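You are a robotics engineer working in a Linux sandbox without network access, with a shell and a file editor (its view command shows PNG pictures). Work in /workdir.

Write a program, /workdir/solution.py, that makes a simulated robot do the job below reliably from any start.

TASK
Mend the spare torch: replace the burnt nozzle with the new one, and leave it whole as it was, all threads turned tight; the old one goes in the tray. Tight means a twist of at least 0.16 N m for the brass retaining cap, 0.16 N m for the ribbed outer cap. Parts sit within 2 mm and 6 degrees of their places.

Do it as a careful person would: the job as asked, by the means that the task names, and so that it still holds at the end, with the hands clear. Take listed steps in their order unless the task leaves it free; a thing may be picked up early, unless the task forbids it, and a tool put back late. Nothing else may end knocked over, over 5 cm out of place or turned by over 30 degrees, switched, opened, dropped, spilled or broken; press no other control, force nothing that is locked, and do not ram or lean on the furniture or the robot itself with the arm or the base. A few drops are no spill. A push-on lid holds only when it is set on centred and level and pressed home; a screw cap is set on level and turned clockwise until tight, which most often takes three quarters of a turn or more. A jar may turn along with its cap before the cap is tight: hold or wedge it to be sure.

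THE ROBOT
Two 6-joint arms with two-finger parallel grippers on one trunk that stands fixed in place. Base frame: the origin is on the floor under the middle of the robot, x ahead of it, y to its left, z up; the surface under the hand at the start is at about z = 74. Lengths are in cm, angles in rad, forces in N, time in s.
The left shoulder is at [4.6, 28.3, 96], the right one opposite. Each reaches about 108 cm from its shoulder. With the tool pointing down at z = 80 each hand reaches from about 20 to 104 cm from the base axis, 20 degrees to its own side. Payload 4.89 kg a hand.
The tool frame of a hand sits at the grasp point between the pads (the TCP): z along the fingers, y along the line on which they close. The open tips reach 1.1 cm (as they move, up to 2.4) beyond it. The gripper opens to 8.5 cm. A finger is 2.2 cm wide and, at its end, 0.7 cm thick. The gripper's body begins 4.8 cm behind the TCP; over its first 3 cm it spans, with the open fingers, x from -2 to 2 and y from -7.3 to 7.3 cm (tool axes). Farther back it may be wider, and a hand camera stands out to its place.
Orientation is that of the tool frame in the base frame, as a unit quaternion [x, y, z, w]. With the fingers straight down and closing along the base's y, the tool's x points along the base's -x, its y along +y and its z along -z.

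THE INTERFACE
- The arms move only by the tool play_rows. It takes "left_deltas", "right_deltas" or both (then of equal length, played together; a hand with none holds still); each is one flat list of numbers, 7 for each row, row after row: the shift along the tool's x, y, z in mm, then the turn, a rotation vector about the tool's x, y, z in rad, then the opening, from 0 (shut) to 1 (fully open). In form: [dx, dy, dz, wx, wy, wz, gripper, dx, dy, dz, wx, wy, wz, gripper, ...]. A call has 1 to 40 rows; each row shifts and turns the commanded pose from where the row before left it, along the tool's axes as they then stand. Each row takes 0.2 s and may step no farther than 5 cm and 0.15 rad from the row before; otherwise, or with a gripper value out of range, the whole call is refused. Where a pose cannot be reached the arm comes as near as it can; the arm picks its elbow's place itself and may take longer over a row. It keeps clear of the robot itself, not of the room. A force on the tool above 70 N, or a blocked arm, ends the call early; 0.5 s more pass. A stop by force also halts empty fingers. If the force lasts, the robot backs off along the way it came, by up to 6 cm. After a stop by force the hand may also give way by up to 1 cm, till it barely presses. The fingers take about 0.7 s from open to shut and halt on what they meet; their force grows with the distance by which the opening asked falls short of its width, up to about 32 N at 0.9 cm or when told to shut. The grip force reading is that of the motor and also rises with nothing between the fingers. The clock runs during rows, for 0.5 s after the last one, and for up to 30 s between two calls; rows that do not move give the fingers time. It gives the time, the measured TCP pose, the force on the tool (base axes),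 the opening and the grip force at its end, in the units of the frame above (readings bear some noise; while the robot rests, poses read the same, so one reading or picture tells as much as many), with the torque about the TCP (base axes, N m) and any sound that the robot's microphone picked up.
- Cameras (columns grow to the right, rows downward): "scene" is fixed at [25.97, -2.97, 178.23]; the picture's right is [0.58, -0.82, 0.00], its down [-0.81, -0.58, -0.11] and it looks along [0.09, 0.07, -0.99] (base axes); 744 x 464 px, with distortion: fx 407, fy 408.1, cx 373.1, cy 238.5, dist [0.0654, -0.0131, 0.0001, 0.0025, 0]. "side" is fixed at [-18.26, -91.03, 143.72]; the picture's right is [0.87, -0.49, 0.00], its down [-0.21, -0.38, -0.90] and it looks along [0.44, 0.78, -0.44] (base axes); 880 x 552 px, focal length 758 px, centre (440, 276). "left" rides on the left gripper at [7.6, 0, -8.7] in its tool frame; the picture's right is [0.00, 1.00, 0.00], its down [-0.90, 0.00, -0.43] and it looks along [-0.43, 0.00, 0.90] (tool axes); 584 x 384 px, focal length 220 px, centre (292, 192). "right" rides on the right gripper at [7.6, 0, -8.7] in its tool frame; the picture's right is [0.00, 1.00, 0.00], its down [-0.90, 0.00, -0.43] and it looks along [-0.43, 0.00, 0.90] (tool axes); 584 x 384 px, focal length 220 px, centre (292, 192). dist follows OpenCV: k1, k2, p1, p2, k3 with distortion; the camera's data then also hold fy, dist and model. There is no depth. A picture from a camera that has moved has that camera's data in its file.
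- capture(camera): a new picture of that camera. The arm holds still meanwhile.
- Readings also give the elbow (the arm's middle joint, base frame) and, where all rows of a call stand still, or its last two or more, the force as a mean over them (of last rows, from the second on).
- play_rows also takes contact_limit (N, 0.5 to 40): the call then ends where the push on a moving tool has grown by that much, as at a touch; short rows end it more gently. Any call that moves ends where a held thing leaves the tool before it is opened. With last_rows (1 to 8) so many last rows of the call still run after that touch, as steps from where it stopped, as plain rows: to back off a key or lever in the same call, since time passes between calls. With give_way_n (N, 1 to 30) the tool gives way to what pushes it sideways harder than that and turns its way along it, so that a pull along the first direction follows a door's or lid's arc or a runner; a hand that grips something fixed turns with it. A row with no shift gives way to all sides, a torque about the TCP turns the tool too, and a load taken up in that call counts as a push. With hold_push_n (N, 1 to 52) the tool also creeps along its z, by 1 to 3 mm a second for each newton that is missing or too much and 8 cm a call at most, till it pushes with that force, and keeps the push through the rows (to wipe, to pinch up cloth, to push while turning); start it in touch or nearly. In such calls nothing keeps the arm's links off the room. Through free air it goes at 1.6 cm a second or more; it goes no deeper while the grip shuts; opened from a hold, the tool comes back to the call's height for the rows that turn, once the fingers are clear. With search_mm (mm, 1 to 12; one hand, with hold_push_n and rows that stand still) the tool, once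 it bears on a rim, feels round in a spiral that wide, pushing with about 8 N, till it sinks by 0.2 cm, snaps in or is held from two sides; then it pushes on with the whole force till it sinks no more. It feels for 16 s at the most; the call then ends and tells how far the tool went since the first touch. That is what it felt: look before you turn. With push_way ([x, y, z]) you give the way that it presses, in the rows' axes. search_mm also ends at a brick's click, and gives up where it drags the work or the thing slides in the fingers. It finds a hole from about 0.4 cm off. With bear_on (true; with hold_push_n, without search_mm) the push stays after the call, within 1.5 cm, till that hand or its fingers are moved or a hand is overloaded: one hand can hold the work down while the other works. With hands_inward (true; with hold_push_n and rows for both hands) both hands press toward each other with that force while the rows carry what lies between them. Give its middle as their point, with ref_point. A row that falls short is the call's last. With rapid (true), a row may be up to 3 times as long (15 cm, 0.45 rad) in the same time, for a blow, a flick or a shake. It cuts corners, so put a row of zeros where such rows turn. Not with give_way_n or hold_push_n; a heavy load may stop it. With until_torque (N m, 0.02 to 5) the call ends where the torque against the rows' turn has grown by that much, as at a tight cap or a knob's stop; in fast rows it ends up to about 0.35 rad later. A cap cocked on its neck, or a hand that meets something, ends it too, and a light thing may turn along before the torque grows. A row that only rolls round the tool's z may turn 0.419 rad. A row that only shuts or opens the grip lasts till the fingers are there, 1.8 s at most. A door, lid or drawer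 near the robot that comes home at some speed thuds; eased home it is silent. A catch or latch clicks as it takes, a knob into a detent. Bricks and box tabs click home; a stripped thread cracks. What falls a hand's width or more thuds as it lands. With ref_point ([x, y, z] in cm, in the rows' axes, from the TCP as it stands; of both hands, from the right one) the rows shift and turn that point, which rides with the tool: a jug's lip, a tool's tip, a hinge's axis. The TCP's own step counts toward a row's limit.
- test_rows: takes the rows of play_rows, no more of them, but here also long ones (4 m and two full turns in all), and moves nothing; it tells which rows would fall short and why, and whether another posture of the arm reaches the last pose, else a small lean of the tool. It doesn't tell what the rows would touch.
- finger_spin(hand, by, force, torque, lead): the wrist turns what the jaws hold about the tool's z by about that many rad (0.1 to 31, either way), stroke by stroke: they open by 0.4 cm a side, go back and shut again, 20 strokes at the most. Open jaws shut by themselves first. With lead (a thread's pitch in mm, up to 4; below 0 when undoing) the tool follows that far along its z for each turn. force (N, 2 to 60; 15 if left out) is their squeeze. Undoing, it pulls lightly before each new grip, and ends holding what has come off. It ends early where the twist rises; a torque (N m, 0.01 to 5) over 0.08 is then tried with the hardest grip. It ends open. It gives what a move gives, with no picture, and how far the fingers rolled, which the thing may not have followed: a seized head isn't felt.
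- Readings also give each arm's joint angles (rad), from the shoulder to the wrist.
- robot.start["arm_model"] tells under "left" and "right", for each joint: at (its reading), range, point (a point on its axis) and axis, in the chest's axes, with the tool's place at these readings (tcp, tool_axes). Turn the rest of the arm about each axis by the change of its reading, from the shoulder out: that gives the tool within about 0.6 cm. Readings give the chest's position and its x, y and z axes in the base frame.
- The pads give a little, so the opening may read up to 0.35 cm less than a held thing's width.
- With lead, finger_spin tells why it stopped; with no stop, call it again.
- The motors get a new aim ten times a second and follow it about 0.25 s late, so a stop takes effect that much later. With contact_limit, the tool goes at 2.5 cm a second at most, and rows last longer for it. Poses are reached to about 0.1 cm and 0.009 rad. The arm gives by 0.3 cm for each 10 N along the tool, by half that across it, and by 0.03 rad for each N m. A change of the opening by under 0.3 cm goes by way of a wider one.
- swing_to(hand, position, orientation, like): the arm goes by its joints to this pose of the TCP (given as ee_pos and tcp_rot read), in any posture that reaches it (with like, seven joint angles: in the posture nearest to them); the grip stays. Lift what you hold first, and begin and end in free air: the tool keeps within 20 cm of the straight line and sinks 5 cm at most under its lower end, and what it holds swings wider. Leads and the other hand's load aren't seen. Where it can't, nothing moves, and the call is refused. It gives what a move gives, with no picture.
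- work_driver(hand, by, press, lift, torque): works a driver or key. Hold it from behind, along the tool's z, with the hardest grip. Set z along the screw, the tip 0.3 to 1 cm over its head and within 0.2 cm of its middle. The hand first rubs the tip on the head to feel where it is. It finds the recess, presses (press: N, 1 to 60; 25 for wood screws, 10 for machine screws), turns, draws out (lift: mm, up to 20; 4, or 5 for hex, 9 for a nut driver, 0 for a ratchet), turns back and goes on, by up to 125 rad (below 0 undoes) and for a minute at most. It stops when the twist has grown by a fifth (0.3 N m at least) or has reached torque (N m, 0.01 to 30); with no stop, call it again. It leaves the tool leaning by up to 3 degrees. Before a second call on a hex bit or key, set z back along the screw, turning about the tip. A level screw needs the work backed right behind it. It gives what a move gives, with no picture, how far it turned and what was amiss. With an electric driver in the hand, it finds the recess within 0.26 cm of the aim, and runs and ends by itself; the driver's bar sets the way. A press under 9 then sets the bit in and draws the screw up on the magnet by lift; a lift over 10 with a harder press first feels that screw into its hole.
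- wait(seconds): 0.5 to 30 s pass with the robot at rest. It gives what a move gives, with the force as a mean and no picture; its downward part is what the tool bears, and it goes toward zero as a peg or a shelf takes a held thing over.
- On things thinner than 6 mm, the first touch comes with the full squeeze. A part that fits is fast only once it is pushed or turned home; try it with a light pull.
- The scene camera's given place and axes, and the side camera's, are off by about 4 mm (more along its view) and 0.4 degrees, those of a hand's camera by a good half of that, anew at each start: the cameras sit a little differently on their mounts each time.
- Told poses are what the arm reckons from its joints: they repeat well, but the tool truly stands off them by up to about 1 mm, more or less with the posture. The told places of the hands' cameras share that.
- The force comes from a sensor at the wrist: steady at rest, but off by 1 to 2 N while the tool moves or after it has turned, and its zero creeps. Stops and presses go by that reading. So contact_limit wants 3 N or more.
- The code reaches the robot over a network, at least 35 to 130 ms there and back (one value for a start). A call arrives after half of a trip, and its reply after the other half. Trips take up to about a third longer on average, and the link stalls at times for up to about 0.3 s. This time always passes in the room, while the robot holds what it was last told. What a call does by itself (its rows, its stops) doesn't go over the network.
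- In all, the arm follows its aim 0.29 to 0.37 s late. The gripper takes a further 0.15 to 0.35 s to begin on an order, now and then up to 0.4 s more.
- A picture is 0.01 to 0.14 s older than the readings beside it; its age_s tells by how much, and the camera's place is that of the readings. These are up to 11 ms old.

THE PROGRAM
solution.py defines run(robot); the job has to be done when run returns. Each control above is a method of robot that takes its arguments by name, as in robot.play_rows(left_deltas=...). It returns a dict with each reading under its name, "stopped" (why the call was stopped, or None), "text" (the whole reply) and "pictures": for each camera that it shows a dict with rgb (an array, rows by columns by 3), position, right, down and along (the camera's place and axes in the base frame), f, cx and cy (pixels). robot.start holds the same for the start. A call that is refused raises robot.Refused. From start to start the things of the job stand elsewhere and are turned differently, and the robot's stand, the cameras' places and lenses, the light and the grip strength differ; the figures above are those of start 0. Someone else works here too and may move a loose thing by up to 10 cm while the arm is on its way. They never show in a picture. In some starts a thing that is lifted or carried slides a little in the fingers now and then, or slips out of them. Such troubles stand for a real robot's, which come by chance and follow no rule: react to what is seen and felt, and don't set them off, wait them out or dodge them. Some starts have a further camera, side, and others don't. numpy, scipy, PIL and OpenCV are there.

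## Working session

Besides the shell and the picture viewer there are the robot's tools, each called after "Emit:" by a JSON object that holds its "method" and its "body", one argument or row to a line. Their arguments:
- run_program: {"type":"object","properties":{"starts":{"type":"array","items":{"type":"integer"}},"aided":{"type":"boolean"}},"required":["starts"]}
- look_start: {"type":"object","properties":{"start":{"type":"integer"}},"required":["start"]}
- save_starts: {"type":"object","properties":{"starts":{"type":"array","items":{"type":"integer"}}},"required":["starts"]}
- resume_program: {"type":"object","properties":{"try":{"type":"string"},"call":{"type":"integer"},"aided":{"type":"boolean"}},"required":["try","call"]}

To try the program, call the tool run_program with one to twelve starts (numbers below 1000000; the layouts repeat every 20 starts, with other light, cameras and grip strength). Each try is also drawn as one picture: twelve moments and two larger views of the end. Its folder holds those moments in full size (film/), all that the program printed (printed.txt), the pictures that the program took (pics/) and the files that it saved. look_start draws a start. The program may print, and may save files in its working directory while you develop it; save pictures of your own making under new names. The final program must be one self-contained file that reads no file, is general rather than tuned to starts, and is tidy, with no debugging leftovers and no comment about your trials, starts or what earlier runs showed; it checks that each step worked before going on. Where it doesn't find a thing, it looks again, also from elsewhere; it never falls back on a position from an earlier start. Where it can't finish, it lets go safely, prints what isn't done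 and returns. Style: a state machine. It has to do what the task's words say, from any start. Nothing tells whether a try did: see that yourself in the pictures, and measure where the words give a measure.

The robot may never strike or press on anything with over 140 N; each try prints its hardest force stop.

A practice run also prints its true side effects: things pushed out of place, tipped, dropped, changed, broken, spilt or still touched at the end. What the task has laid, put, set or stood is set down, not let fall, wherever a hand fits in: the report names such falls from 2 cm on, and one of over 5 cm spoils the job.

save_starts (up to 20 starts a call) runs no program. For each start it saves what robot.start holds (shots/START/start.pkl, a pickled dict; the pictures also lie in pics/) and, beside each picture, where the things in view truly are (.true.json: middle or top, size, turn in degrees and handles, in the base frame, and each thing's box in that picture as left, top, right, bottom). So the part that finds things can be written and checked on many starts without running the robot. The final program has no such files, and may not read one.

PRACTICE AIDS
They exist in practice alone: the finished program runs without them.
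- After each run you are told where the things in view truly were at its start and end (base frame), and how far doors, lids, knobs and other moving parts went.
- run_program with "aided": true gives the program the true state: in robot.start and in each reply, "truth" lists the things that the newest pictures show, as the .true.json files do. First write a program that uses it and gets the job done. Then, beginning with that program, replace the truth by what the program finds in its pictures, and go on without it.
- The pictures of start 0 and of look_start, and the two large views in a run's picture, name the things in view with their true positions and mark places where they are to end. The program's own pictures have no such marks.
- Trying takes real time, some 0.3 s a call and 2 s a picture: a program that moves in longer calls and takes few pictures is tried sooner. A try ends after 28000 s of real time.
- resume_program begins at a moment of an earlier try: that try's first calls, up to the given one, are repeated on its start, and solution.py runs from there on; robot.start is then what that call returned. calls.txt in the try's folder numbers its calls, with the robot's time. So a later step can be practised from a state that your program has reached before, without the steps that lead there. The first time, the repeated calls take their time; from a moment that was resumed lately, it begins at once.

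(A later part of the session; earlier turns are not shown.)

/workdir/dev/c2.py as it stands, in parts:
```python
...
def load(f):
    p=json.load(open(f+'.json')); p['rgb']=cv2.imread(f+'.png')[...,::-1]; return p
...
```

View /workdir/pics/m1.png

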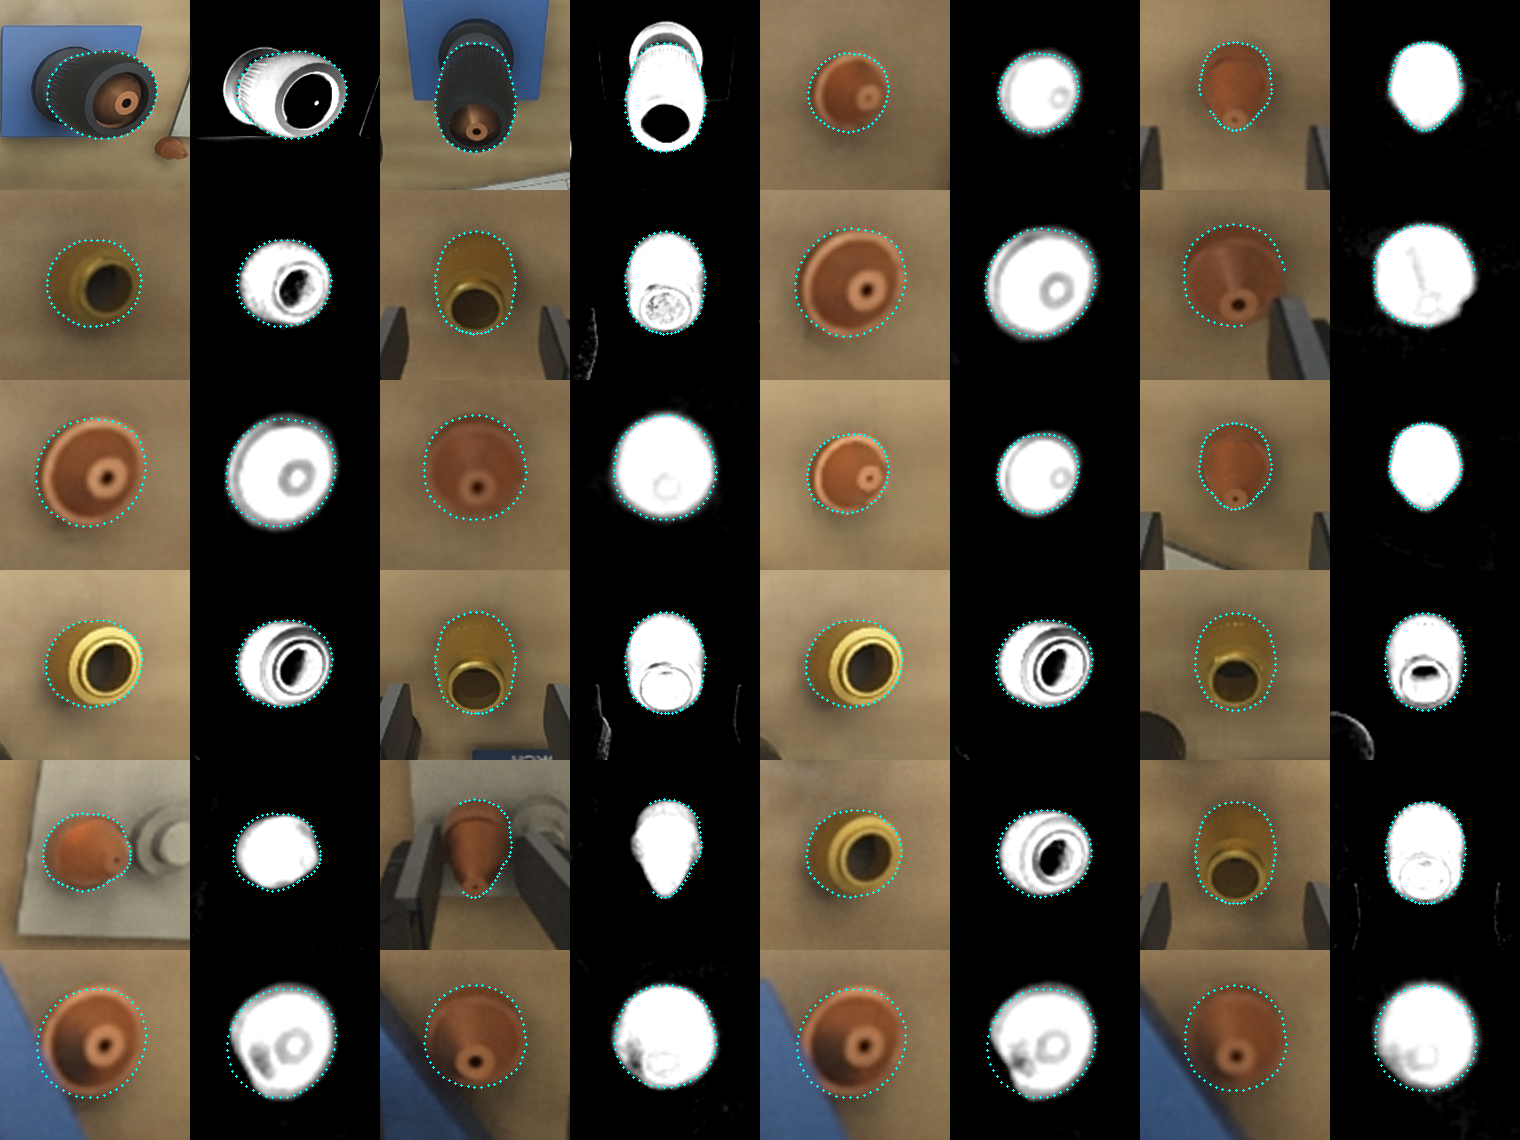

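```bash
cd /workdir && ls && ls src dev runs && cat src/p1.py
```

```text
dev
pics
runs
shots
solution.py
src
start0
dev:
a1.py
base.py
c1.py
c2.py
dbm.py
e1.py
e2.py
e3.py
e4.py
hist.py
mont.py
t1.py

runs:
003_start0
004_start0
005_start0
006_start0
007_start0
008_start0
009_start0
010_start14
010_start2
010_start5
010_start9
011_start14
011_start2
011_start5
011_start9

src:
p1.py
"""Mend the spare torch: swap its burnt nozzle for the new one and close it up tight.

The left hand does the work, guided by its own camera and by touch; the right one keeps away.
Lengths are in cm and angles in rad, in the base frame unless a comment says otherwise.
"""
from dataclasses import dataclass
from itertools import product

import cv2
import numpy as np
from scipy.optimize import least_squares, minimize
from scipy.spatial.transform import Rotation

UP = np.array([0.0, 0.0, 1.0])
DOWN = np.diag([-1.0, 1.0, -1.0])  # tool axes: fingers down, camera toward the robot


class GiveUp(Exception):
    """The job cannot go on."""


class Dropped(Exception):
    """The part has left the fingers."""


def unit(v):
    return v / np.linalg.norm(v, axis=-1, keepdims=True)


def turn(vector):
    return Rotation.from_rotvec(vector).as_matrix()


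def heading(angle):
    return np.array([np.cos(angle), np.sin(angle), 0.0])


def leaning(tilt, angle):
    """The unit vector that leans by tilt from the vertical toward a heading."""
    return np.cos(tilt) * UP + np.sin(tilt) * heading(angle)


def at(xy, z):
    return np.array([xy[0], xy[1], z], float)


def apart(a, b):
    """Distance in plan view."""
    return np.linalg.norm(np.asarray(a)[..., :2] - np.asarray(b)[..., :2], axis=-1)


def ramp(x, zero, one):
    return np.clip((x - zero) / (one - zero), 0, 1)


# ---------------------------------------------------------------- what the things look like

# How well a pixel fits each material, from log(R/G), log(G/B) and log(G) relative to the wood.
INKS = {
    "wood": lambda r, y, g: ramp(abs(r), 0.12, 0.06) * ramp(abs(y), 0.16, 0.09) * ramp(g, -0.95, -0.7),
    "blue": lambda r, y, g: ramp(r + y, -0.3, -0.85),
    "yellow": lambda r, y, g: ramp(y, 0.12, 0.32) * ramp(r, 0.2, 0.1),
    "grey": lambda r, y, g: ramp(r + y, -0.08, -0.24) * ramp(r + y, -0.7, -0.5) * ramp(g, -0.7, -0.45),
    "copper": lambda r, y, g: ramp(r - 0.6 * np.clip(y - 0.22, 0, 0.15), 0.02, 0.24),
    "brass": lambda r, y, g: ramp(y + np.clip(-0.4 * g - 0.2, 0, 0.25), 0.05, 0.33) * ramp(r - y, 0.2, 0.05),
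    "black": lambda r, y, g: ramp(g, -0.35, -0.95) * ramp(r + y, 0.02, -0.16) * ramp(r + y, -0.9, -0.65),
    "burnt": lambda r, y, g: np.maximum(ramp(g, -0.4, -0.95) * ramp(r, -0.12, -0.04) * ramp(y, 0.5, 0.2),
                                        0.7 * ramp(r, 0.08, 0.24)),
}


@dataclass(frozen=True)
class Part:
    """A turned part; heights count from its open foot."""
    name: str
    ink: str
    shape: tuple  # convex pieces, each a run of (radius, height) rings
    collar: float  # height of the straight stretch at its foot
    grip: float  # height of the finger tips when it is held from above
    seat: float  # height of its foot over the table in the whole torch
    under: float  # height of the torch with this part off
    lies: float  # its tilt when it rests on its side
    threaded: bool = False

    @property
    def radius(self):
        return self.shape[0][0][0]

    @property
    def width(self):
        return 2 * self.radius

    @property
    def height(self):
        return self.shape[-1][-1][1]


NOZZLE_SHAPE = (((1.2, 0), (1.2, 1.15)), ((1.0, 1.15), (0.83, 2.1), (0.6, 2.75), (0.33, 3.2)))
BURNT = Part("burnt nozzle", "burnt", NOZZLE_SHAPE, 1.15, 0.17, 10.2, 12.6, 1.92)
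NOZZLE = Part("new nozzle", "copper", NOZZLE_SHAPE, 1.15, 0.17, 10.2, 12.6, 1.92)
BRASS = Part("brass retaining cap", "brass", (((2.0, 0), (2.0, 2.1), (1.65, 3.9)), ((1.3, 3.9), (1.25, 4.5))),
             2.1, 0.3, 7.83, 13.4, 1.57, True)
SHIELD = Part("torch shield", "copper", (((1.65, 0), (1.65, 1.05)), ((1.4, 1.05), (0.52, 2.3))),
              1.05, 0.17, 11.73, 13.4, 2.3)
OUTER = Part("ribbed outer cap", "black", (((2.6, 0), (2.58, 4.2), (2.4, 5.3), (2.05, 6.45)),),
             4.2, 1.5, 6.63, 14.03, 1.57, True)
TORCH_HEIGHT = SHIELD.seat + SHIELD.height
COLUMN_RADIUS = 3.2


@dataclass(frozen=True)
class Slab:
    """A flat rectangular thing."""
    name: str
    ink: str
    size: tuple
    height: float


BASE = Slab("torch", "blue", (10.0, 12.4), 2.4)
TRAY = Slab("tray", "yellow", (14.0, 11.0), 2.8)
BOARD = Slab("peg board", "grey", (13.0, 9.0), 0.5)
TRAY_FLOOR = 0.4
PEG_OFFSET, PEG_RADIUS, PEG_SHOULDER, PEG_HEIGHT = 2.75, 1.15, 1.3, 2.1


@dataclass
class Pose:
    """Where a part is: its middle, the direction from foot to tip, and how well the pictures agree."""
    middle: np.ndarray
    axis: np.ndarray
    match: float = 1.0

    @property
    def tilt(self):
        return float(np.arccos(np.clip(self.axis[2], -1, 1)))

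    @property
    def heading(self):
        return float(np.arctan2(self.axis[1], self.axis[0]))

    def across(self):
        """Two unit vectors square to the axis, the first one level."""
        level = heading(self.heading + np.pi / 2)
        return np.array([level, np.cross(self.axis, level)])


def surface(part, pose):
    """Points on the rings of each convex piece of the part."""
    angles = np.arange(32) * np.pi / 16
    circle = np.c_[np.cos(angles), np.sin(angles)] @ pose.across()
    return [np.vstack([pose.middle + r * circle + (h - part.height / 2) * pose.axis for r, h in piece])
            for piece in part.shape]


def rest_height(part, tilt):
    """How high the part's middle is over its lowest point."""
    return max(r * abs(np.sin(tilt)) - (h - part.height / 2) * np.cos(tilt) for piece in part.shape for r, h in piece)


# ---------------------------------------------------------------- seeing

class View:
    """A picture of the hand's camera, with its colours taken relative to the bench's wood."""

    def __init__(self, picture, opening, mount, wood=None):
        self.picture, self.opening, self.inks = picture, opening, {}
        self.focal = picture["f"]
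        self.centre = np.array([picture["cx"], picture["cy"]]) - 0.5
        self.remount(mount)
        red, green, blue = cv2.split(np.log(cv2.GaussianBlur(np.float32(picture["rgb"]), (0, 0), 0.6) + 8))
        tone = np.dstack([red - green, green - blue, green])
        pixels = tone[:200:3, ::3].reshape(-1, 3)
        self.wood = np.median(pixels, 0) if wood is None else wood
        for _ in range(3):
            alike = np.abs(pixels[:, :2] - self.wood[:2]).max(1) < 0.08
            if alike.sum() > 300:
                self.wood = np.median(pixels[alike], 0)
        self.tone = tone - self.wood

    def remount(self, mount):
        """Correct the camera's told place by a shift and a turn in its own axes."""
        axes = np.column_stack([self.picture[key] for key in ("right", "down", "along")])
        self.origin = np.asarray(self.picture["position"]) + axes @ mount[:3]
        self.axes = axes @ turn(mount[3:])

    def project(self, points):
        local = (points - self.origin) @ self.axes
        return local[..., :2] / np.maximum(local[..., 2:], 0.5) * self.focal + self.centre

    def scale(self, point):
        """Pixels per cm at a point."""
        return self.focal / max((point - self.origin) @ self.axes[:, 2], 0.5)

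    def cast(self, pixel, z):
        ray = self.axes @ np.append((pixel - self.centre) / self.focal, 1)
        return self.origin + ray * (z - self.origin[2]) / ray[2]

    def shows(self, pixels):
        """Which pixels lie inside the picture and clear of the gripper."""
        side, row = np.abs(pixels[..., 0] - self.centre[0]), pixels[..., 1]
        between = (side < 9.7 * self.opening - 22) & (row < 315)
        return (side < self.centre[0] - 2) & (row > 2) & ((row < 195 + 2 * self.opening) | between)

    def ink(self, name):
        if name not in self.inks:
            self.inks[name] = np.float32(INKS[name](*cv2.split(self.tone)))
        return self.inks[name]

    def read(self, name, pixels):
        """An ink at a table of pixels."""
        return cv2.remap(self.ink(name), np.float32(pixels), None, cv2.INTER_LINEAR)

    def sample(self, name, points):
        """An ink at a table of points, and whether each is in sight."""
        pixels = self.project(points)
        shown = self.shows(pixels)
        return self.read(name, pixels) * shown, shown


def find_bore(view, guess, reach):
    """The pixel of the dark bore in the shield's flat tip, within reach of a guess."""
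    red = np.float32(view.picture["rgb"][..., 0]) + 10
    pixel, scale = view.project(guess), view.scale(guess)
    soft = cv2.GaussianBlur(np.log(red), (0, 0), 0.12 * scale)
    grid = np.float32(np.dstack(np.meshgrid(np.arange(red.shape[1]), np.arange(red.shape[0]))))
    around = view.project(guess + 0.42 * np.array([heading(k * np.pi / 4) for k in range(8)])) - pixel
    ring = np.min([cv2.remap(soft, np.float32(grid + step), None, cv2.INTER_LINEAR) for step in around], 0)
    coppery = cv2.GaussianBlur(view.ink("copper"), (0, 0), 0.6 * scale) > 0.2
    depth = (ring - soft) * coppery * (apart(grid, pixel) < reach * scale)
    best = np.unravel_index(depth.argmax(), depth.shape)
    if depth[best] < 0.15:
        return None
    light, dark, pixel = np.exp(ring[best]), np.exp(soft[best]), grid[best]
    for _ in range(3):
        weight = np.clip((light - red) / (light - dark) - 0.15, 0, 0.7) * (apart(grid, pixel) < 0.4 * scale)
        pixel = np.tensordot(weight, grid, 2) / weight.sum()
    return pixel


def fit_mount(sightings, tip):
    """The torch's tip (its height is known) and the camera's mounting error, from views of the bore."""
    def misses(x):
        for view, _ in sightings:
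            view.remount(x[3:])
        pixels = [(view.project(x[:3]) - pixel) / 0.3 for view, pixel in sightings]
        return np.concatenate(pixels + [[(x[2] - tip[2]) / 0.03], x[3:6] / 0.3, x[6:] / 0.006])

    fit = least_squares(misses, np.r_[tip, np.zeros(6)], loss="soft_l1", f_scale=2.0, x_scale=[1] * 6 + [0.02] * 3)
    return fit.x[:3], fit.x[3:], 0.3 * np.median(np.abs(fit.fun[:-7]))


def slab_match(views, slab, place, gap):
    """Ink just inside less ink just outside the slab's upper edge; place is (x, y, z, yaw)."""
    along = np.linspace(-0.85, 0.85, 20)
    edges, normals = [], []
    for k in range(4):
        normal, tangent = heading(place[3] + k * np.pi / 2), heading(place[3] + (k + 1) * np.pi / 2)
        edges.append(place[:3] + normal * slab.size[k % 2] / 2 + np.outer(along, tangent) * slab.size[1 - k % 2] / 2)
        normals.append([normal])
    edges, normals = np.array(edges), np.array(normals)
    total = count = 0
    for view, share in product(views, (0.4, 1.0)):
        inner, inner_shown = view.sample(slab.ink, edges - normals * gap * share)
        outer, outer_shown = view.sample(slab.ink, edges + normals * gap * share)
        shown = inner_shown & outer_shown
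        total, count = total + (inner - outer)[shown].sum(), count + shown.sum()
    return total / max(count, 100)


def fit_slab(views, slab, place, gaps):
    """Settle a slab's place on its edges in the pictures."""
    def moved(x):
        return place + [x[0], x[1], 0, x[2] / 6]

    for gap in gaps:
        simplex = np.vstack([np.zeros(3), gap * np.eye(3)])
        place = moved(minimize(lambda x: -slab_match(views, slab, moved(x), gap), np.zeros(3), method="Nelder-Mead",
                               options={"initial_simplex": simplex, "xatol": gap / 50, "fatol": 1e-3}).x)
    return place


def outline(view, part, pose):
    """Points along the part's silhouette, and the outward normals of their pixels."""
    points, normals, hulls = [], [], []
    for piece in surface(part, pose):
        corners = piece[cv2.convexHull(np.float32(view.project(piece)), returnPoints=False)[:, 0]]
        pixels = view.project(corners)
        sides = np.roll(pixels, -1, 0) - pixels
        lengths = np.linalg.norm(sides, axis=1) + 1e-9
        outward = np.c_[sides[:, 1], -sides[:, 0]] / lengths[:, None]
        run = np.r_[0, np.cumsum(lengths)]
        where = np.interp(np.linspace(0, run[-1], 48, endpoint=False), run, np.arange(len(run)))
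        side = where.astype(int)
        points.append(corners[side] + (where - side)[:, None] * (np.roll(corners, -1, 0) - corners)[side])
        normals.append(outward[side])
        hulls.append((outward, (outward * pixels).sum(1)))
    points, normals = np.vstack(points), np.vstack(normals)
    pixels = view.project(points)
    keep = view.shows(pixels)
    for outward, offsets in hulls:
        keep &= (pixels @ outward.T - offsets).max(1) > -0.05
    return points[keep], normals[keep]


def silhouette_match(views, part, pose):
    """Overlap (0 to 1) of the part's silhouette with its ink, over the views that show it."""
    overlaps = []
    for view in views:
        middle, scale = view.project(pose.middle), view.scale(pose.middle)
        if not view.shows(middle):
            continue
        step = (part.height + part.width) * scale / 64
        mask = np.zeros((96, 96), np.uint8)
        for piece in surface(part, pose):
            corners = cv2.convexHull(np.float32((view.project(piece) - middle) / step + 48))
            cv2.fillConvexPoly(mask, np.int32(corners * 16), 1, shift=4)
        pixels = middle + step * (np.dstack(np.meshgrid(np.arange(96), np.arange(96))) - 48)
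        near = (cv2.distanceTransform(1 - mask, cv2.DIST_L2, 3) < 10) & view.shows(pixels)
        ink, mask = ramp(view.read(part.ink, pixels)[near], 0.25, 0.6), mask[near]
        overlaps.append((ink * mask).sum() / np.maximum(ink, mask).sum())
    if len(overlaps) < min(2, len(views)):
        return 0.0
    return float(np.average(overlaps, weights=np.square(overlaps) + 1e-6))


def refine(views, part, pose, free, reaches):
    """Pull the silhouette onto the ink's edges; free counts the open ones of x, y, z and two tilts."""
    steps = np.linspace(-1, 1, 25)
    for reach in reaches:
        rows, gaps, weights = [], [], []
        across = pose.across()
        for view in views:
            points, normals = outline(view, part, pose)
            if len(points) < 10:
                continue
            pixels = view.project(points)
            offsets = steps * max(reach * view.scale(pose.middle), 2.0)
            line = pixels[:, None] + offsets[:, None] * normals[:, None]
            fall = sum(view.read(part.ink, line - d * normals[:, None]) - view.read(part.ink, line + d * normals[:, None])
                       for d in (0.8, 1.8)) / 2
            peak = (fall * (1 - 0.3 * steps ** 2)).argmax(1)
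            height = fall[np.arange(len(peak)), peak]
            crest = np.clip(fall - 0.7 * height[:, None], 1e-9, None) * (np.abs(offsets - offsets[peak, None]) < 2)
            gaps.append((crest * offsets).sum(1) / crest.sum(1))
            weights.append(ramp(height, 0.15, 0.6) / (1 + (gaps[-1] / (0.4 * offsets[-1])) ** 2))
            motions = list(np.eye(3)) + [np.cross(axis, points - pose.middle) for axis in across]
            slopes = [((view.project(points + 0.01 * m) - pixels) * normals).sum(1) / 0.01 for m in motions[:free]]
            rows.append(np.column_stack(slopes + [np.ones(len(points))]))  # the last one takes up the edge's blur
        if not rows:
            break
        rows, gaps, weights = np.vstack(rows), np.concatenate(gaps), np.concatenate(weights)
        damping = np.diag([20.0] * free + [0.1 * weights.sum() + 1])
        change = np.zeros(5)
        change[:free] = np.linalg.solve(rows.T * weights @ rows + damping, rows.T @ (weights * gaps))[:free]
        pose = Pose(pose.middle + change[:3], turn(change[3:] @ across) @ pose.axis)
    return Pose(pose.middle, pose.axis, silhouette_match(views, part, pose))


def fit_part(views, part, guess, table):
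    """The pose of a part near a guess of its middle, whichever way up it is."""
    middle = refine(views, part, Pose(guess, UP), 3, (1.2, 1.0, 0.8)).middle
    tilts = {0.8, 1.4, part.lies, 2.3}
    axes = [UP, -UP] + [leaning(tilt, k * np.pi / 6) for tilt in tilts for k in range(12)]
    trials = [refine(views, part, Pose(middle, axis), 3, (0.8,)) for axis in axes]
    trials = trials[:2] + sorted(trials[2:], key=lambda pose: -pose.match)[:5]
    fits = [refine(views, part, pose, 5, (0.7, 0.6, 0.5, 0.4, 0.3, 0.3, 0.25, 0.25)) for pose in trials]
    best = max(fits, key=lambda pose: pose.match)
    standing = refine(views, part, Pose(fits[0].middle, UP), 3, (0.4, 0.3, 0.25))
    if best.tilt > 0.17 and best.match > standing.match + 0.015:
        return best
    foot = standing.middle[2] - part.height / 2 - table
    level = min((0, BOARD.height, PEG_SHOULDER, BASE.height), key=lambda z: abs(z - foot))
    if abs(level - foot) > 0.4:
        return standing
    return refine(views, part, Pose(standing.middle + (level - foot) * UP, UP), 2, (0.3, 0.25))
```

```bash
cd /workdir && cat dev/base.py dev/a1.py dev/t1.py dev/mont.py dev/dbm.py dev/hist.py
```

```text
import numpy as np, cv2, pickle
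from scipy.spatial.transform import Rotation as Rot
np.set_printoptions(precision=3, suppress=True, linewidth=200)
DOWN = np.array([[-1.,0,0],[0,1,0],[0,0,-1]])
def rz(a): return Rot.from_rotvec([0,0,a]).as_matrix()
def rv(v): return Rot.from_rotvec(v).as_matrix()
class Arm:
    def __init__(s, robot, name):
        s.r=robot; s.n=name; s.upd(robot.start); s.p=s.mp.copy(); s.R=s.mR.copy(); s.g=min(1,s.open/8.5)
    def upd(s,o):
        s.o=o; n=s.n
        s.mp=np.array(o[n+'_ee_pos']); s.mR=Rot.from_quat(o[n+'_tcp_rot']).as_matrix()
        s.F=np.array(o[n+'_ft_force']); s.M=np.array(o[n+'_moment']); s.open=o[n+'_opening']; s.ff=o[n+'_finger_force']; s.q=np.array(o[n+'_joint angles'])
    def sync(s): s.p=s.mp.copy(); s.R=s.mR.copy()
    def rows(s,p,R,g,step=4.5,ast=0.14):
        w=Rot.from_matrix(s.R.T@R).as_rotvec()
        n=int(max(1,np.ceil(np.linalg.norm(p-s.p)/step),np.ceil(np.linalg.norm(w)/ast)))
        out=[];Rc=s.R.copy();d=(p-s.p)/n
        for i in range(n):
            out.append(list(Rc.T@d*10)+list(w/n)+[g]); Rc=Rc@rv(w/n)
        s.p=p.copy(); s.R=R.copy(); s.g=g
        return out
    def play(s,rows,**k):
        for i in range(0,len(rows),40):
            o=s.r.play_rows(**{s.n+'_deltas':[float(x) for r in rows[i:i+40] for x in r]},**k); s.upd(o)
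            if o['stopped']: s.sync(); break
        return o
    def go(s,p=None,R=None,g=None,step=4.5,ast=0.14,hold=0,**k):
        p=s.p if p is None else np.array(p,float); R=s.R if R is None else R; g=s.g if g is None else g
        rows=s.rows(p,R,g,step,ast)+[[0]*6+[g]]*hold
        return s.play(rows,**k)
    def grip(s,g,**k):
        s.g=g; return s.play([[0]*6+[g]],**k)
    def log(s,tag=''):
        e=Rot.from_matrix(s.mR@DOWN.T).as_rotvec()
        print(tag,'t',s.o['t'],'p',s.mp,'cmd',s.p,'rot',e,'F',s.F,'M',s.M,'open',s.open,'ff',s.ff,'stop',s.o['stopped'],flush=True)
    def cap(s):
        o=s.r.capture(camera=s.n); return o['pictures'][s.n]
def truth(o,name):
    for t in o.get('truth',[]):
        if t['name']==name: return t
def inspect_pose(T,dist=20,z=84.5,az=np.pi/2,dip=0.0):
    a=np.radians(25.5)+dip
    h=np.array([np.cos(az),np.sin(az),0])
    zt=h*np.cos(a)+np.array([0,0,-np.sin(a)]); xt=-h*np.sin(a)+np.array([0,0,-np.cos(a)])
    R=np.column_stack([xt,np.cross(zt,xt),zt])
    cam=np.array([T[0],T[1],z])-h*dist
    return cam-R@np.array([7.6,0,-8.7]),R
def tr(o,names=('ribbed outer cap','torch shield','brass retaining cap','burnt nozzle','new nozzle')):
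    for t in o.get('truth',[]):
        if not any(k in t['name'] for k in ('post','button','pin','leaflet','tray','board','jig')):
            print('     ',t['name'],t['centre'],t['size'],'yaw',t['yaw'],'tilt',t['tilt'],t['foot_top_z'])
def yaw_of(R):
    M=R@DOWN.T; return np.arctan2(M[1,0],M[0,0])
def roll(A,ang,lead,g=None,ast=0.41,hold=0,**k):
    "turn about +z by ang (ccw positive), rising lead cm per turn"
    g=A.g if g is None else g
    n=int(np.ceil(abs(ang)/ast)); rows=[]
    for i in range(n):
        rows+=A.rows(A.p+[0,0,lead*ang/n/2/np.pi],rz(ang/n)@A.R,g,ast=0.418)
    return A.play(rows+[[0]*6+[g]]*hold,**k)
def t1(o,n):
    t=[t for t in o.get('truth',[]) if n in t['name']]
    return '' if not t else f"| {n} {t[0]['centre']} y{t[0]['yaw']} t{t[0]['tilt']} {t[0]['foot_top_z']}"
def lg(A,tag,n=None):
    print(tag,A.o['t'],A.mp,'cz %.2f q7 %.2f'%(A.p[2],A.q[6]),'F',A.F,'Mz',A.M[2],'op',A.open,(A.o['stopped'] or '')[:70],A.o.get('sound',''),[k for k in A.o if not k.startswith(('left','right','chest')) and k not in('t','text','truth','pictures','stopped')],t1(A.o,n) if n else '',flush=True)
def run(robot):
    L=Arm(robot,'left'); Rr=Arm(robot,'right')
    TR={}; DB=[]
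    def ut(o):
        for t in o.get('truth',[]): TR[t['name']]=t
    ut(robot.start)
    def cap(tag,cam='left'):
        o=robot.capture(camera=cam); ut(o); L.o["truth"]=o["truth"]
        DB.append(dict(tag=tag,pic=o['pictures'][cam],p=L.mp,R=L.mR,open=L.open,q=L.q,truth=dict(TR)))
    def pos(n): ut(L.o); return np.array(TR[n]['centre'])
    class Lost(Exception): pass
    def held(tag,n):
        ut(L.o); print(tag,n[:6],L.o['t'],L.mp,'inhand',L.mR.T@(pos(n)-L.mp),'tilt',TR[n]['tilt'],'op',L.open,(L.o['stopped'] or '')[:90],flush=True)
        if L.open<1.0 or (L.o['stopped'] and 'force on the tool changed' not in L.o['stopped']):
            print(L.o['text'][:400]); raise Lost(n)
    def look(n,z=92):
        c=pos(n)
        for dx,dy in((6,-7),(6,7),(-2,0)):
            L.go([c[0]+dx,c[1]+dy,z],DOWN,g=1,hold=1); cap('look '+n)
    def put(xy,z,g,n,up=0.6):
        L.go([*xy,L.p[2]],hold=1); cap('carried '+n); held('over',n)
        L.go([*xy,z+up],hold=1); held('above',n)
        e=np.array(xy)-L.mp[:2]
        L.go([*(xy+e),z-0.6],step=0.2,contact_limit=4); held('down(exp %.2f)'%z,n)
        if L.mp[2]>z+0.22 and up>1:
            L.play([[0]*7]*5,hold_push_n=8,search_mm=3); L.sync(); print('SEARCH',L.o['t'],L.mp,L.F,{k:v for k,v in L.o.items() if not k.startswith(('left_','right_','chest','truth','text'))})
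        if g is None: return
        L.grip(g); L.go([*xy,z+4],hold=1); cap('released '+n); print('   ->',TR[n]['centre'],TR[n]['tilt'])
        L.go([*xy,93])
    def pick(n,dz,g,zc):
        look(n)
        for k in range(3):
            c=pos(n); z=TR[n]['foot_top_z'][0]+dz
            L.go([*c[:2],92],DOWN,g=g); L.go([*c[:2],z+5],hold=1); cap('near '+n)
            if np.linalg.norm(pos(n)-c)<0.2: break
            print('MOVED',n,c,pos(n),TR[n]['tilt']); L.go([*c[:2],92])
        if TR[n]['tilt']>5: raise Lost(n)
        L.go([*c[:2],z],hold=1,step=2.5); cap('at '+n); L.grip(0); cap('gripped '+n); held('grip',n); L.go([*c[:2],zc]); held('lift',n)
    def unscrew(n,z,g,zc):
        L.go([*T,max(z+5,L.p[2])],g=g); roll(L,-2.6-L.q[6],0); L.go([*T,z],step=2.5)
        for k in range(4):
            a=5.5 if k<3 else 2.6+L.q[0]
            if k: L.grip(g); roll(L,-2.6-L.q[6],0)
            L.grip(0); roll(L,a,0.15)
        cap('gripped '+n); held('free',n)
        L.go(L.p+[0,0,1],contact_limit=8); held('up',n)
        L.go([*T,zc],DOWN,step=2.5); held('lift',n)
    def screw(n,z,g,up):
        put(T,z+0.45,None,n,up)
        tot=0
        for k in range(5):
            if k: L.grip(g); roll(L,2.7-L.q[6],0); L.grip(0)
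            q=L.q[6]; roll(L,-2.7-q,0.15,until_torque=0.12); tot+=q-L.q[6]
            print('stroke',round(tot,2),L.mp,L.F,L.M[2],bool(L.o['stopped']))
            if L.o['stopped'] and tot>17: break
        for j in range(2):
            roll(L,-0.06,0.15); lg(L,'fine',n)
        L.grip(g); lg(L,'open',n)
        L.go([*T,90]);roll(L,L.q[0]-L.q[6],0,hold=1); cap('screwed '+n); L.go([*T,93],DOWN)
    try:
        Rr.go([35,-62,118],DOWN)
        L.go([40,5,108],DOWN,hold=1); cap('survey')
        T=pos('torch shield')[:2]
        L.go([T[0],T[1]+24,100],DOWN,hold=1); cap('survey')
        L.go([T[0],T[1]-18,100],DOWN,hold=1); cap('survey')
        for dx,dy,z,yaw,tx,ty in[(0,0,98,0,0,0),(0,5,91,0,-.3,0),(0,-5,91,0,.3,0),(4,0,91,0,0,.3),(0,0,87,0,0,0),(0,0,87,1.5,0,0),(0,0,87,-1.5,0,0),(0,0,87,-3,0,0),(0,0,97,-3,0,0)]:
            if yaw==-1.5: roll(L,-3,0)
            L.go([T[0]+dx,T[1]+dy,z],rv([tx,ty,0])@rz(yaw)@DOWN,hold=1,ast=0.4 if z==87 and yaw else 0.14); cap('calib')
        obst=[(pos('new nozzle')[:2],7),(np.array(TR['tip tray']['top'][:2]),13),(pos('nozzle peg board')[:2],12),(T,13)]
        spots=[]
        lf=TR['torch leaflet']; ln=np.array([np.cos(np.radians(lf['yaw']+90)),np.sin(np.radians(lf['yaw']+90))])
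        for k in range(3):
            C=[T+[dx,dy] for dx in range(-12,14) for dy in range(-20,40)]
            C=[c for c in C if all(np.linalg.norm(c-o)>r for o,r in obst) and (c-lf['centre'][:2])@ln<-16 and (c[0]<T[0] or abs(c[1]-T[1])>10)]
            c=min(C,key=lambda c:np.linalg.norm(c-T)+0.5*abs(c[0]-T[0])); spots.append(c); obst.append((c,8))
        print('spots',spots)
        O,S,B,X,N='ribbed outer cap','torch shield','brass retaining cap','burnt nozzle','new nozzle'
        unscrew(O,84.2,0.72,92.5); put(spots[0],77.6,0.72,O)
        L.go([*T,93],DOWN,g=0.55,hold=1); cap('torch '+S); L.go([*T,88.2],step=2.5,hold=1); cap('at '+S); L.grip(0); cap('gripped '+S); held('grip',S); L.go([*T,92],step=2); held('lift',S)
        put(spots[1],76.5,0.55,S)
        L.go([*T,93],DOWN,g=0.6,hold=1); cap('torch '+B)
        unscrew(B,84.5,0.58,92); put(spots[2],76.7,0.6,B)
        L.go([*T,93],DOWN,g=0.42,hold=1); cap('torch '+X); L.go([*T,86.8],step=2.5,hold=1); cap('at '+X); L.grip(0); cap('gripped '+X); held('grip',X); L.go([*T,91],step=2); held('lift',X)
        L.go([*TR['tip tray']['top'][:2],91]); cap('tray')
        put(np.array(TR['tip tray']['top'][:2]),77,0.42,X)
        L.go([*T,92],DOWN,g=1,hold=1); cap('torch bare')
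        pick(N,2.6,0.45,91); put(T,86.8,0.42,N,3)
        pick(B,2.7,0.62,92); screw(B,84.5,0.58,5.5)
        pick(S,2.5,0.55,92); put(T,88.2,0.55,S,2.2)
        pick(O,3.6,0.75,93); screw(O,84.2,0.72,7.3)
    except Lost as e:
        n=e.args[0]; robot.wait(seconds=2); cap('lost '+n); L.go([*L.p[:2],96],g=1); L.go([*T,106],DOWN,hold=1); cap('survey'); cap('scene','scene')
        print('LOST',TR[n])
        if pos(n)[2]>73: look(n)
    finally:
        pickle.dump(DB,open('db.pkl','wb'))
        print(" "*3000)
import sys,pickle,time; sys.path.insert(0,'src')
from p1 import *
np.set_printoptions(precision=2,suppress=True,linewidth=200)
PARTS={p.name:p for p in (BURNT,NOZZLE,BRASS,SHIELD,OUTER)}
def tile(v,part,pose,size=190,ink=False):
    u=v.project(pose.middle); k=size/((part.width+part.height)*1.1*v.scale(pose.middle))
    M=np.array([[k,0,size/2-k*u[0]],[0,k,size/2-k*u[1]]])
    src=np.ascontiguousarray(v.picture['rgb'][...,::-1]) if not ink else np.dstack([np.uint8(v.ink(part.ink)*255)]*3)
    im=cv2.warpAffine(src,M,(size,size),flags=cv2.INTER_CUBIC)
    P,N=outline(v,part,pose)
    for q in v.project(P): cv2.circle(im,tuple(np.round(M@[*q,1]).astype(int)),1,(255,255,0),-1)
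    return im
def sheet(ims,cols,f='pics/m1.png'):
    ims=list(ims)
    while len(ims)%cols: ims.append(np.zeros_like(ims[0]))
    cv2.imwrite(f,np.vstack([np.hstack(ims[k:k+cols]) for k in range(0,len(ims),cols)]))
if __name__=='__main__':
  ims=[]
  for s in(2,5,9,14):
    DB=pickle.load(open(f'runs/011_start{s}/db.pkl','rb'))
    X0=np.array(DB[0]['truth']['torch shield']['centre'][:2]+[88.03])
    wood=View(DB[0]['pic'],8.5,np.zeros(6)).wood
    V=[View(d['pic'],d['open'],np.zeros(6),wood) for d in DB if d['tag']=='calib']
    tip,mount,e=fit_mount([(v,find_bore(v,X0,1.5)) for v in V],X0); off=tip-X0
    print(s,off,mount,e)
    for v in V[:5]:
        pl=fit_slab([v],BASE,np.r_[tip[:2]+.4,76.4,0.05],(1,.4,.2)); print('   base',pl[:2]-tip[:2],pl[3].round(3),round(slab_match([v],BASE,pl,0.6),2),end='')
    print()
    for i,d in enumerate(DB):
        if d['tag'].startswith('look') and DB[i-1]['tag']!=d['tag']:
            part=PARTS[d['tag'][5:]]; t=d['truth'][part.name]; c=np.array(t['centre'])+off
            V=[View(e['pic'],e['open'],mount,wood) for e in DB[i:i+3]]
            t0=time.time(); po=fit_part(V,part,c+[.4,-.3,.5],74+off[2]); t0=time.time()-t0
            print('  ',part.name,po.middle-c,'tilt',round(np.degrees(po.tilt)),t['tilt'],round(po.match,3),'%.1fs'%t0,end=' ')
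            ims+=[tile(V[0],part,po),tile(V[0],part,po,ink=True)]
            if i+3<len(DB) and DB[i+3]['tag'].startswith('near'):
                v=View(DB[i+3]['pic'],DB[i+3]['open'],mount,wood); p2=refine([v],part,po,2,(.3,.25,.25)); print('near',p2.middle-po.middle,round(p2.match,3),end='')
                ims+=[tile(v,part,p2),tile(v,part,p2,ink=True)]
            else: ims+=[tile(V[2],part,po),tile(V[2],part,po,ink=True)]
            print()
  sheet(ims,8)
import sys,cv2,numpy as np
# usage: mont.py out cols scale [crop x0,y0,x1,y1|-] files...
out,cols,sc,crop=sys.argv[1],int(sys.argv[2]),float(sys.argv[3]),sys.argv[4]
ims=[]
for f in sys.argv[5:]:
    im=cv2.imread(f)
    if crop!='-':
        x0,y0,x1,y1=map(int,crop.split(',')); im=im[y0:y1,x0:x1]
    im=cv2.resize(im,None,fx=sc,fy=sc,interpolation=cv2.INTER_CUBIC if sc>1 else cv2.INTER_AREA)
    cv2.putText(im,f.replace('runs/','').replace('pics/','')[-34:-4],(3,14),0,0.45,(0,255,0),1)
    ims.append(im)
h=max(i.shape[0] for i in ims);w=max(i.shape[1] for i in ims)
ims=[cv2.copyMakeBorder(i,0,h-i.shape[0],0,w-i.shape[1],0) for i in ims]
while len(ims)%cols: ims.append(np.zeros_like(ims[0]))
cv2.imwrite(out,np.vstack([np.hstack(ims[k:k+cols]) for k in range(0,len(ims),cols)]))
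import sys,pickle,cv2,numpy as np
# dbm.py out cols scale crop run:i,j,k ...
out,cols,sc,crop=sys.argv[1],int(sys.argv[2]),float(sys.argv[3]),sys.argv[4]
ims=[]
for a in sys.argv[5:]:
    r,ii=a.split(':'); DB=pickle.load(open(f'runs/{r}/db.pkl','rb'))
    for i in ii.split(','):
        d=DB[int(i)]; im=d['pic']['rgb'][...,::-1]
        if crop!='-':
            x0,y0,x1,y1=map(int,crop.split(',')); im=im[y0:y1,x0:x1]
        im=cv2.resize(im,None,fx=sc,fy=sc,interpolation=cv2.INTER_CUBIC if sc>1 else cv2.INTER_AREA)
        cv2.putText(im,f"{r[9:]}:{i} {d['tag']}",(3,14),0,0.45,(0,255,0),1); ims.append(im)
h=max(i.shape[0] for i in ims);w=max(i.shape[1] for i in ims)
ims=[cv2.copyMakeBorder(i,0,h-i.shape[0],0,w-i.shape[1],0) for i in ims]
while len(ims)%cols: ims.append(np.zeros_like(ims[0]))
cv2.imwrite(out,np.vstack([np.hstack(ims[k:k+cols]) for k in range(0,len(ims),cols)]))
import pickle,sys,numpy as np
np.set_printoptions(precision=2,suppress=True)
DB=pickle.load(open(sys.argv[1]+'/db.pkl','rb')); last={}
a=int(sys.argv[2]) if len(sys.argv)>2 else 0
for i,d in enumerate(DB):
    ch=[]
    for n,t in d['truth'].items():
        c=np.array(t.get('centre',t.get('top')))
        if n in last and np.linalg.norm(c-last[n])>0.25: ch.append(f"{n} {c} t{t.get('tilt')}")
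        last[n]=c
    if i>=a: print(i,d['tag'],d['p'],'zax',d['R'][:2,2],ch)
```

View /workdir/start0/pics/000_side.png

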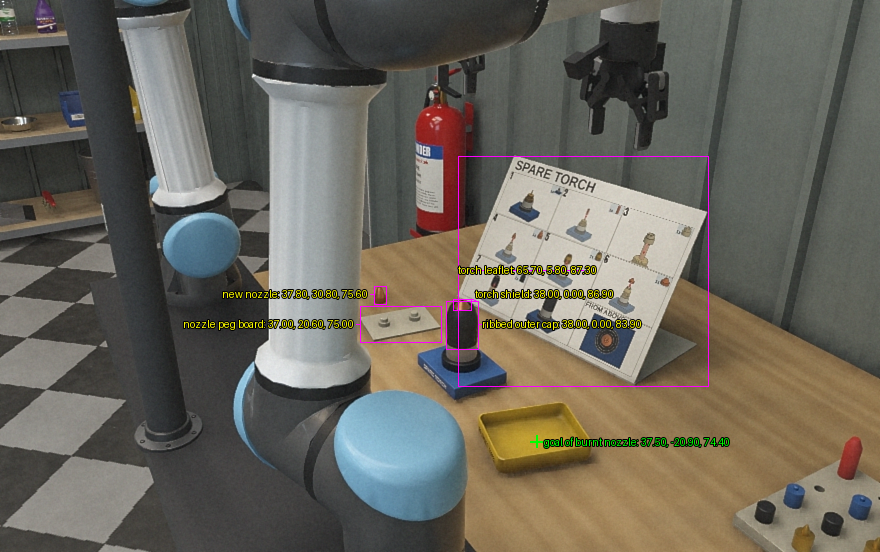

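```bash
cd /workdir && python dev/dbm.py pics/m1.png 3 0.9 - 011_start2:0,1,2 011_start5:0,1,2 011_start9:0,1,2 011_start14:0,1,2 && python - <<'E'
import pickle,json
s=pickle.load(open('shots/0/start.pkl','rb'))
print(s.keys())
print(json.dumps(s['arm_model']['left'],default=lambda x:x.tolist()))
print({k:(v if k!='rgb' else v.shape) for k,v in s['pictures']['scene'].items()})
print(s['text'])
E
```

```text
dict_keys(['stopped', 'text', 't', 'left_ee_pos', 'left_tcp_rot', 'left_ft_force', 'left_moment', 'left_opening', 'left_finger_force', 'left_joint angles', 'left_elbow', 'right_ee_pos', 'right_tcp_rot', 'right_ft_force', 'right_moment', 'right_opening', 'right_finger_force', 'right_joint angles', 'right_elbow', 'chest position', 'chest axes', 'pictures', 'arm_model'])
{"at": [0.10612, -0.0637, 0.0, 1.57307, 1.51006, 1.57062, 0.10472], "range": [[-2.96706, 2.96706], [-1.65806, 1.95477], [0.0, 0.0], [0.03491, 2.86234], [-1.15192, 4.76475], [-2.96706, 2.96706], [-3.05433, 3.05433]], "point": [[6.0, 42.0, 0.0], [4.54, 28.28, 0.0], [4.54, 28.28, 0.0], [3.24, 41.59, 42.41], [42.14, 37.45, 44.82], [40.8, 24.82, 44.82], [50.75, 23.76, 34.83]], "axis": [[0.0, 0.0, -1.0], [0.1059, 0.9944, 0.0], [0.0, 0.0, 0.0], [0.1059, 0.9944, 0.0], [-0.1059, -0.9944, 0.0], [0.9944, -0.1059, 0.0008], [-0.0008, 0.0003, 1.0]], "slides": [false, false, false, false, false, false, false], "tcp": [50.76, 23.75, 20.63], "tool_axes": [[-1.0, 0.0014, -0.0008], [0.0014, 1.0, -0.0003], [0.0008, -0.0003, -1.0]]}
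{'position': array([ 25.97,  -2.97, 178.23]), 'right': array([ 0.5793, -0.8151,  0.    ]), 'down': array([-0.8098, -0.5756, -0.114 ]), 'along': array([ 0.093 ,  0.0661, -0.9935]), 'f': 407.0, 'cx': 373.1, 'cy': 238.5, 'fy': 408.1, 'dist': array([ 0.0654, -0.0131,  0.0001,  0.0025,  0.    ]), 'model': 'radial', 'age_s': 0.03, 'rgb': (464, 744, 3)}
t: 0.0
left_ee_pos: [50.74, 23.76, 116.62]
left_tcp_rot: [0.001, 1.0, 0.0, 0.0]
left_ft_force: [0.0, 0.0, 0.0]
left_moment: [0.0, 0.0, 0.0]
left_opening: 8.51
left_finger_force: 0.0
left_joint angles: [0.106, -0.063, 0.0, 1.573, 1.51, 1.571, 0.105]
left_elbow: [3.19, 41.6, 138.41]
right_ee_pos: [54.19, -14.2, 116.2]
right_tcp_rot: [0.001, 1.0, -0.001, -0.001]
right_ft_force: [0.0, 0.0, 0.0]
right_moment: [0.0, 0.0, 0.0]
right_opening: 8.51
right_finger_force: 0.1
right_joint angles: [0.279, 0.117, 0.0, 1.398, 1.513, 1.571, 0.281]
right_elbow: [10.49, -40.0, 138.22]
chest position: [-0.01, 0.01, 96.02]
chest axes: [[1.0, 0.0, 0.0], [0.0, 1.0, 0.0], [0.0, 0.0, 1.0]]
```

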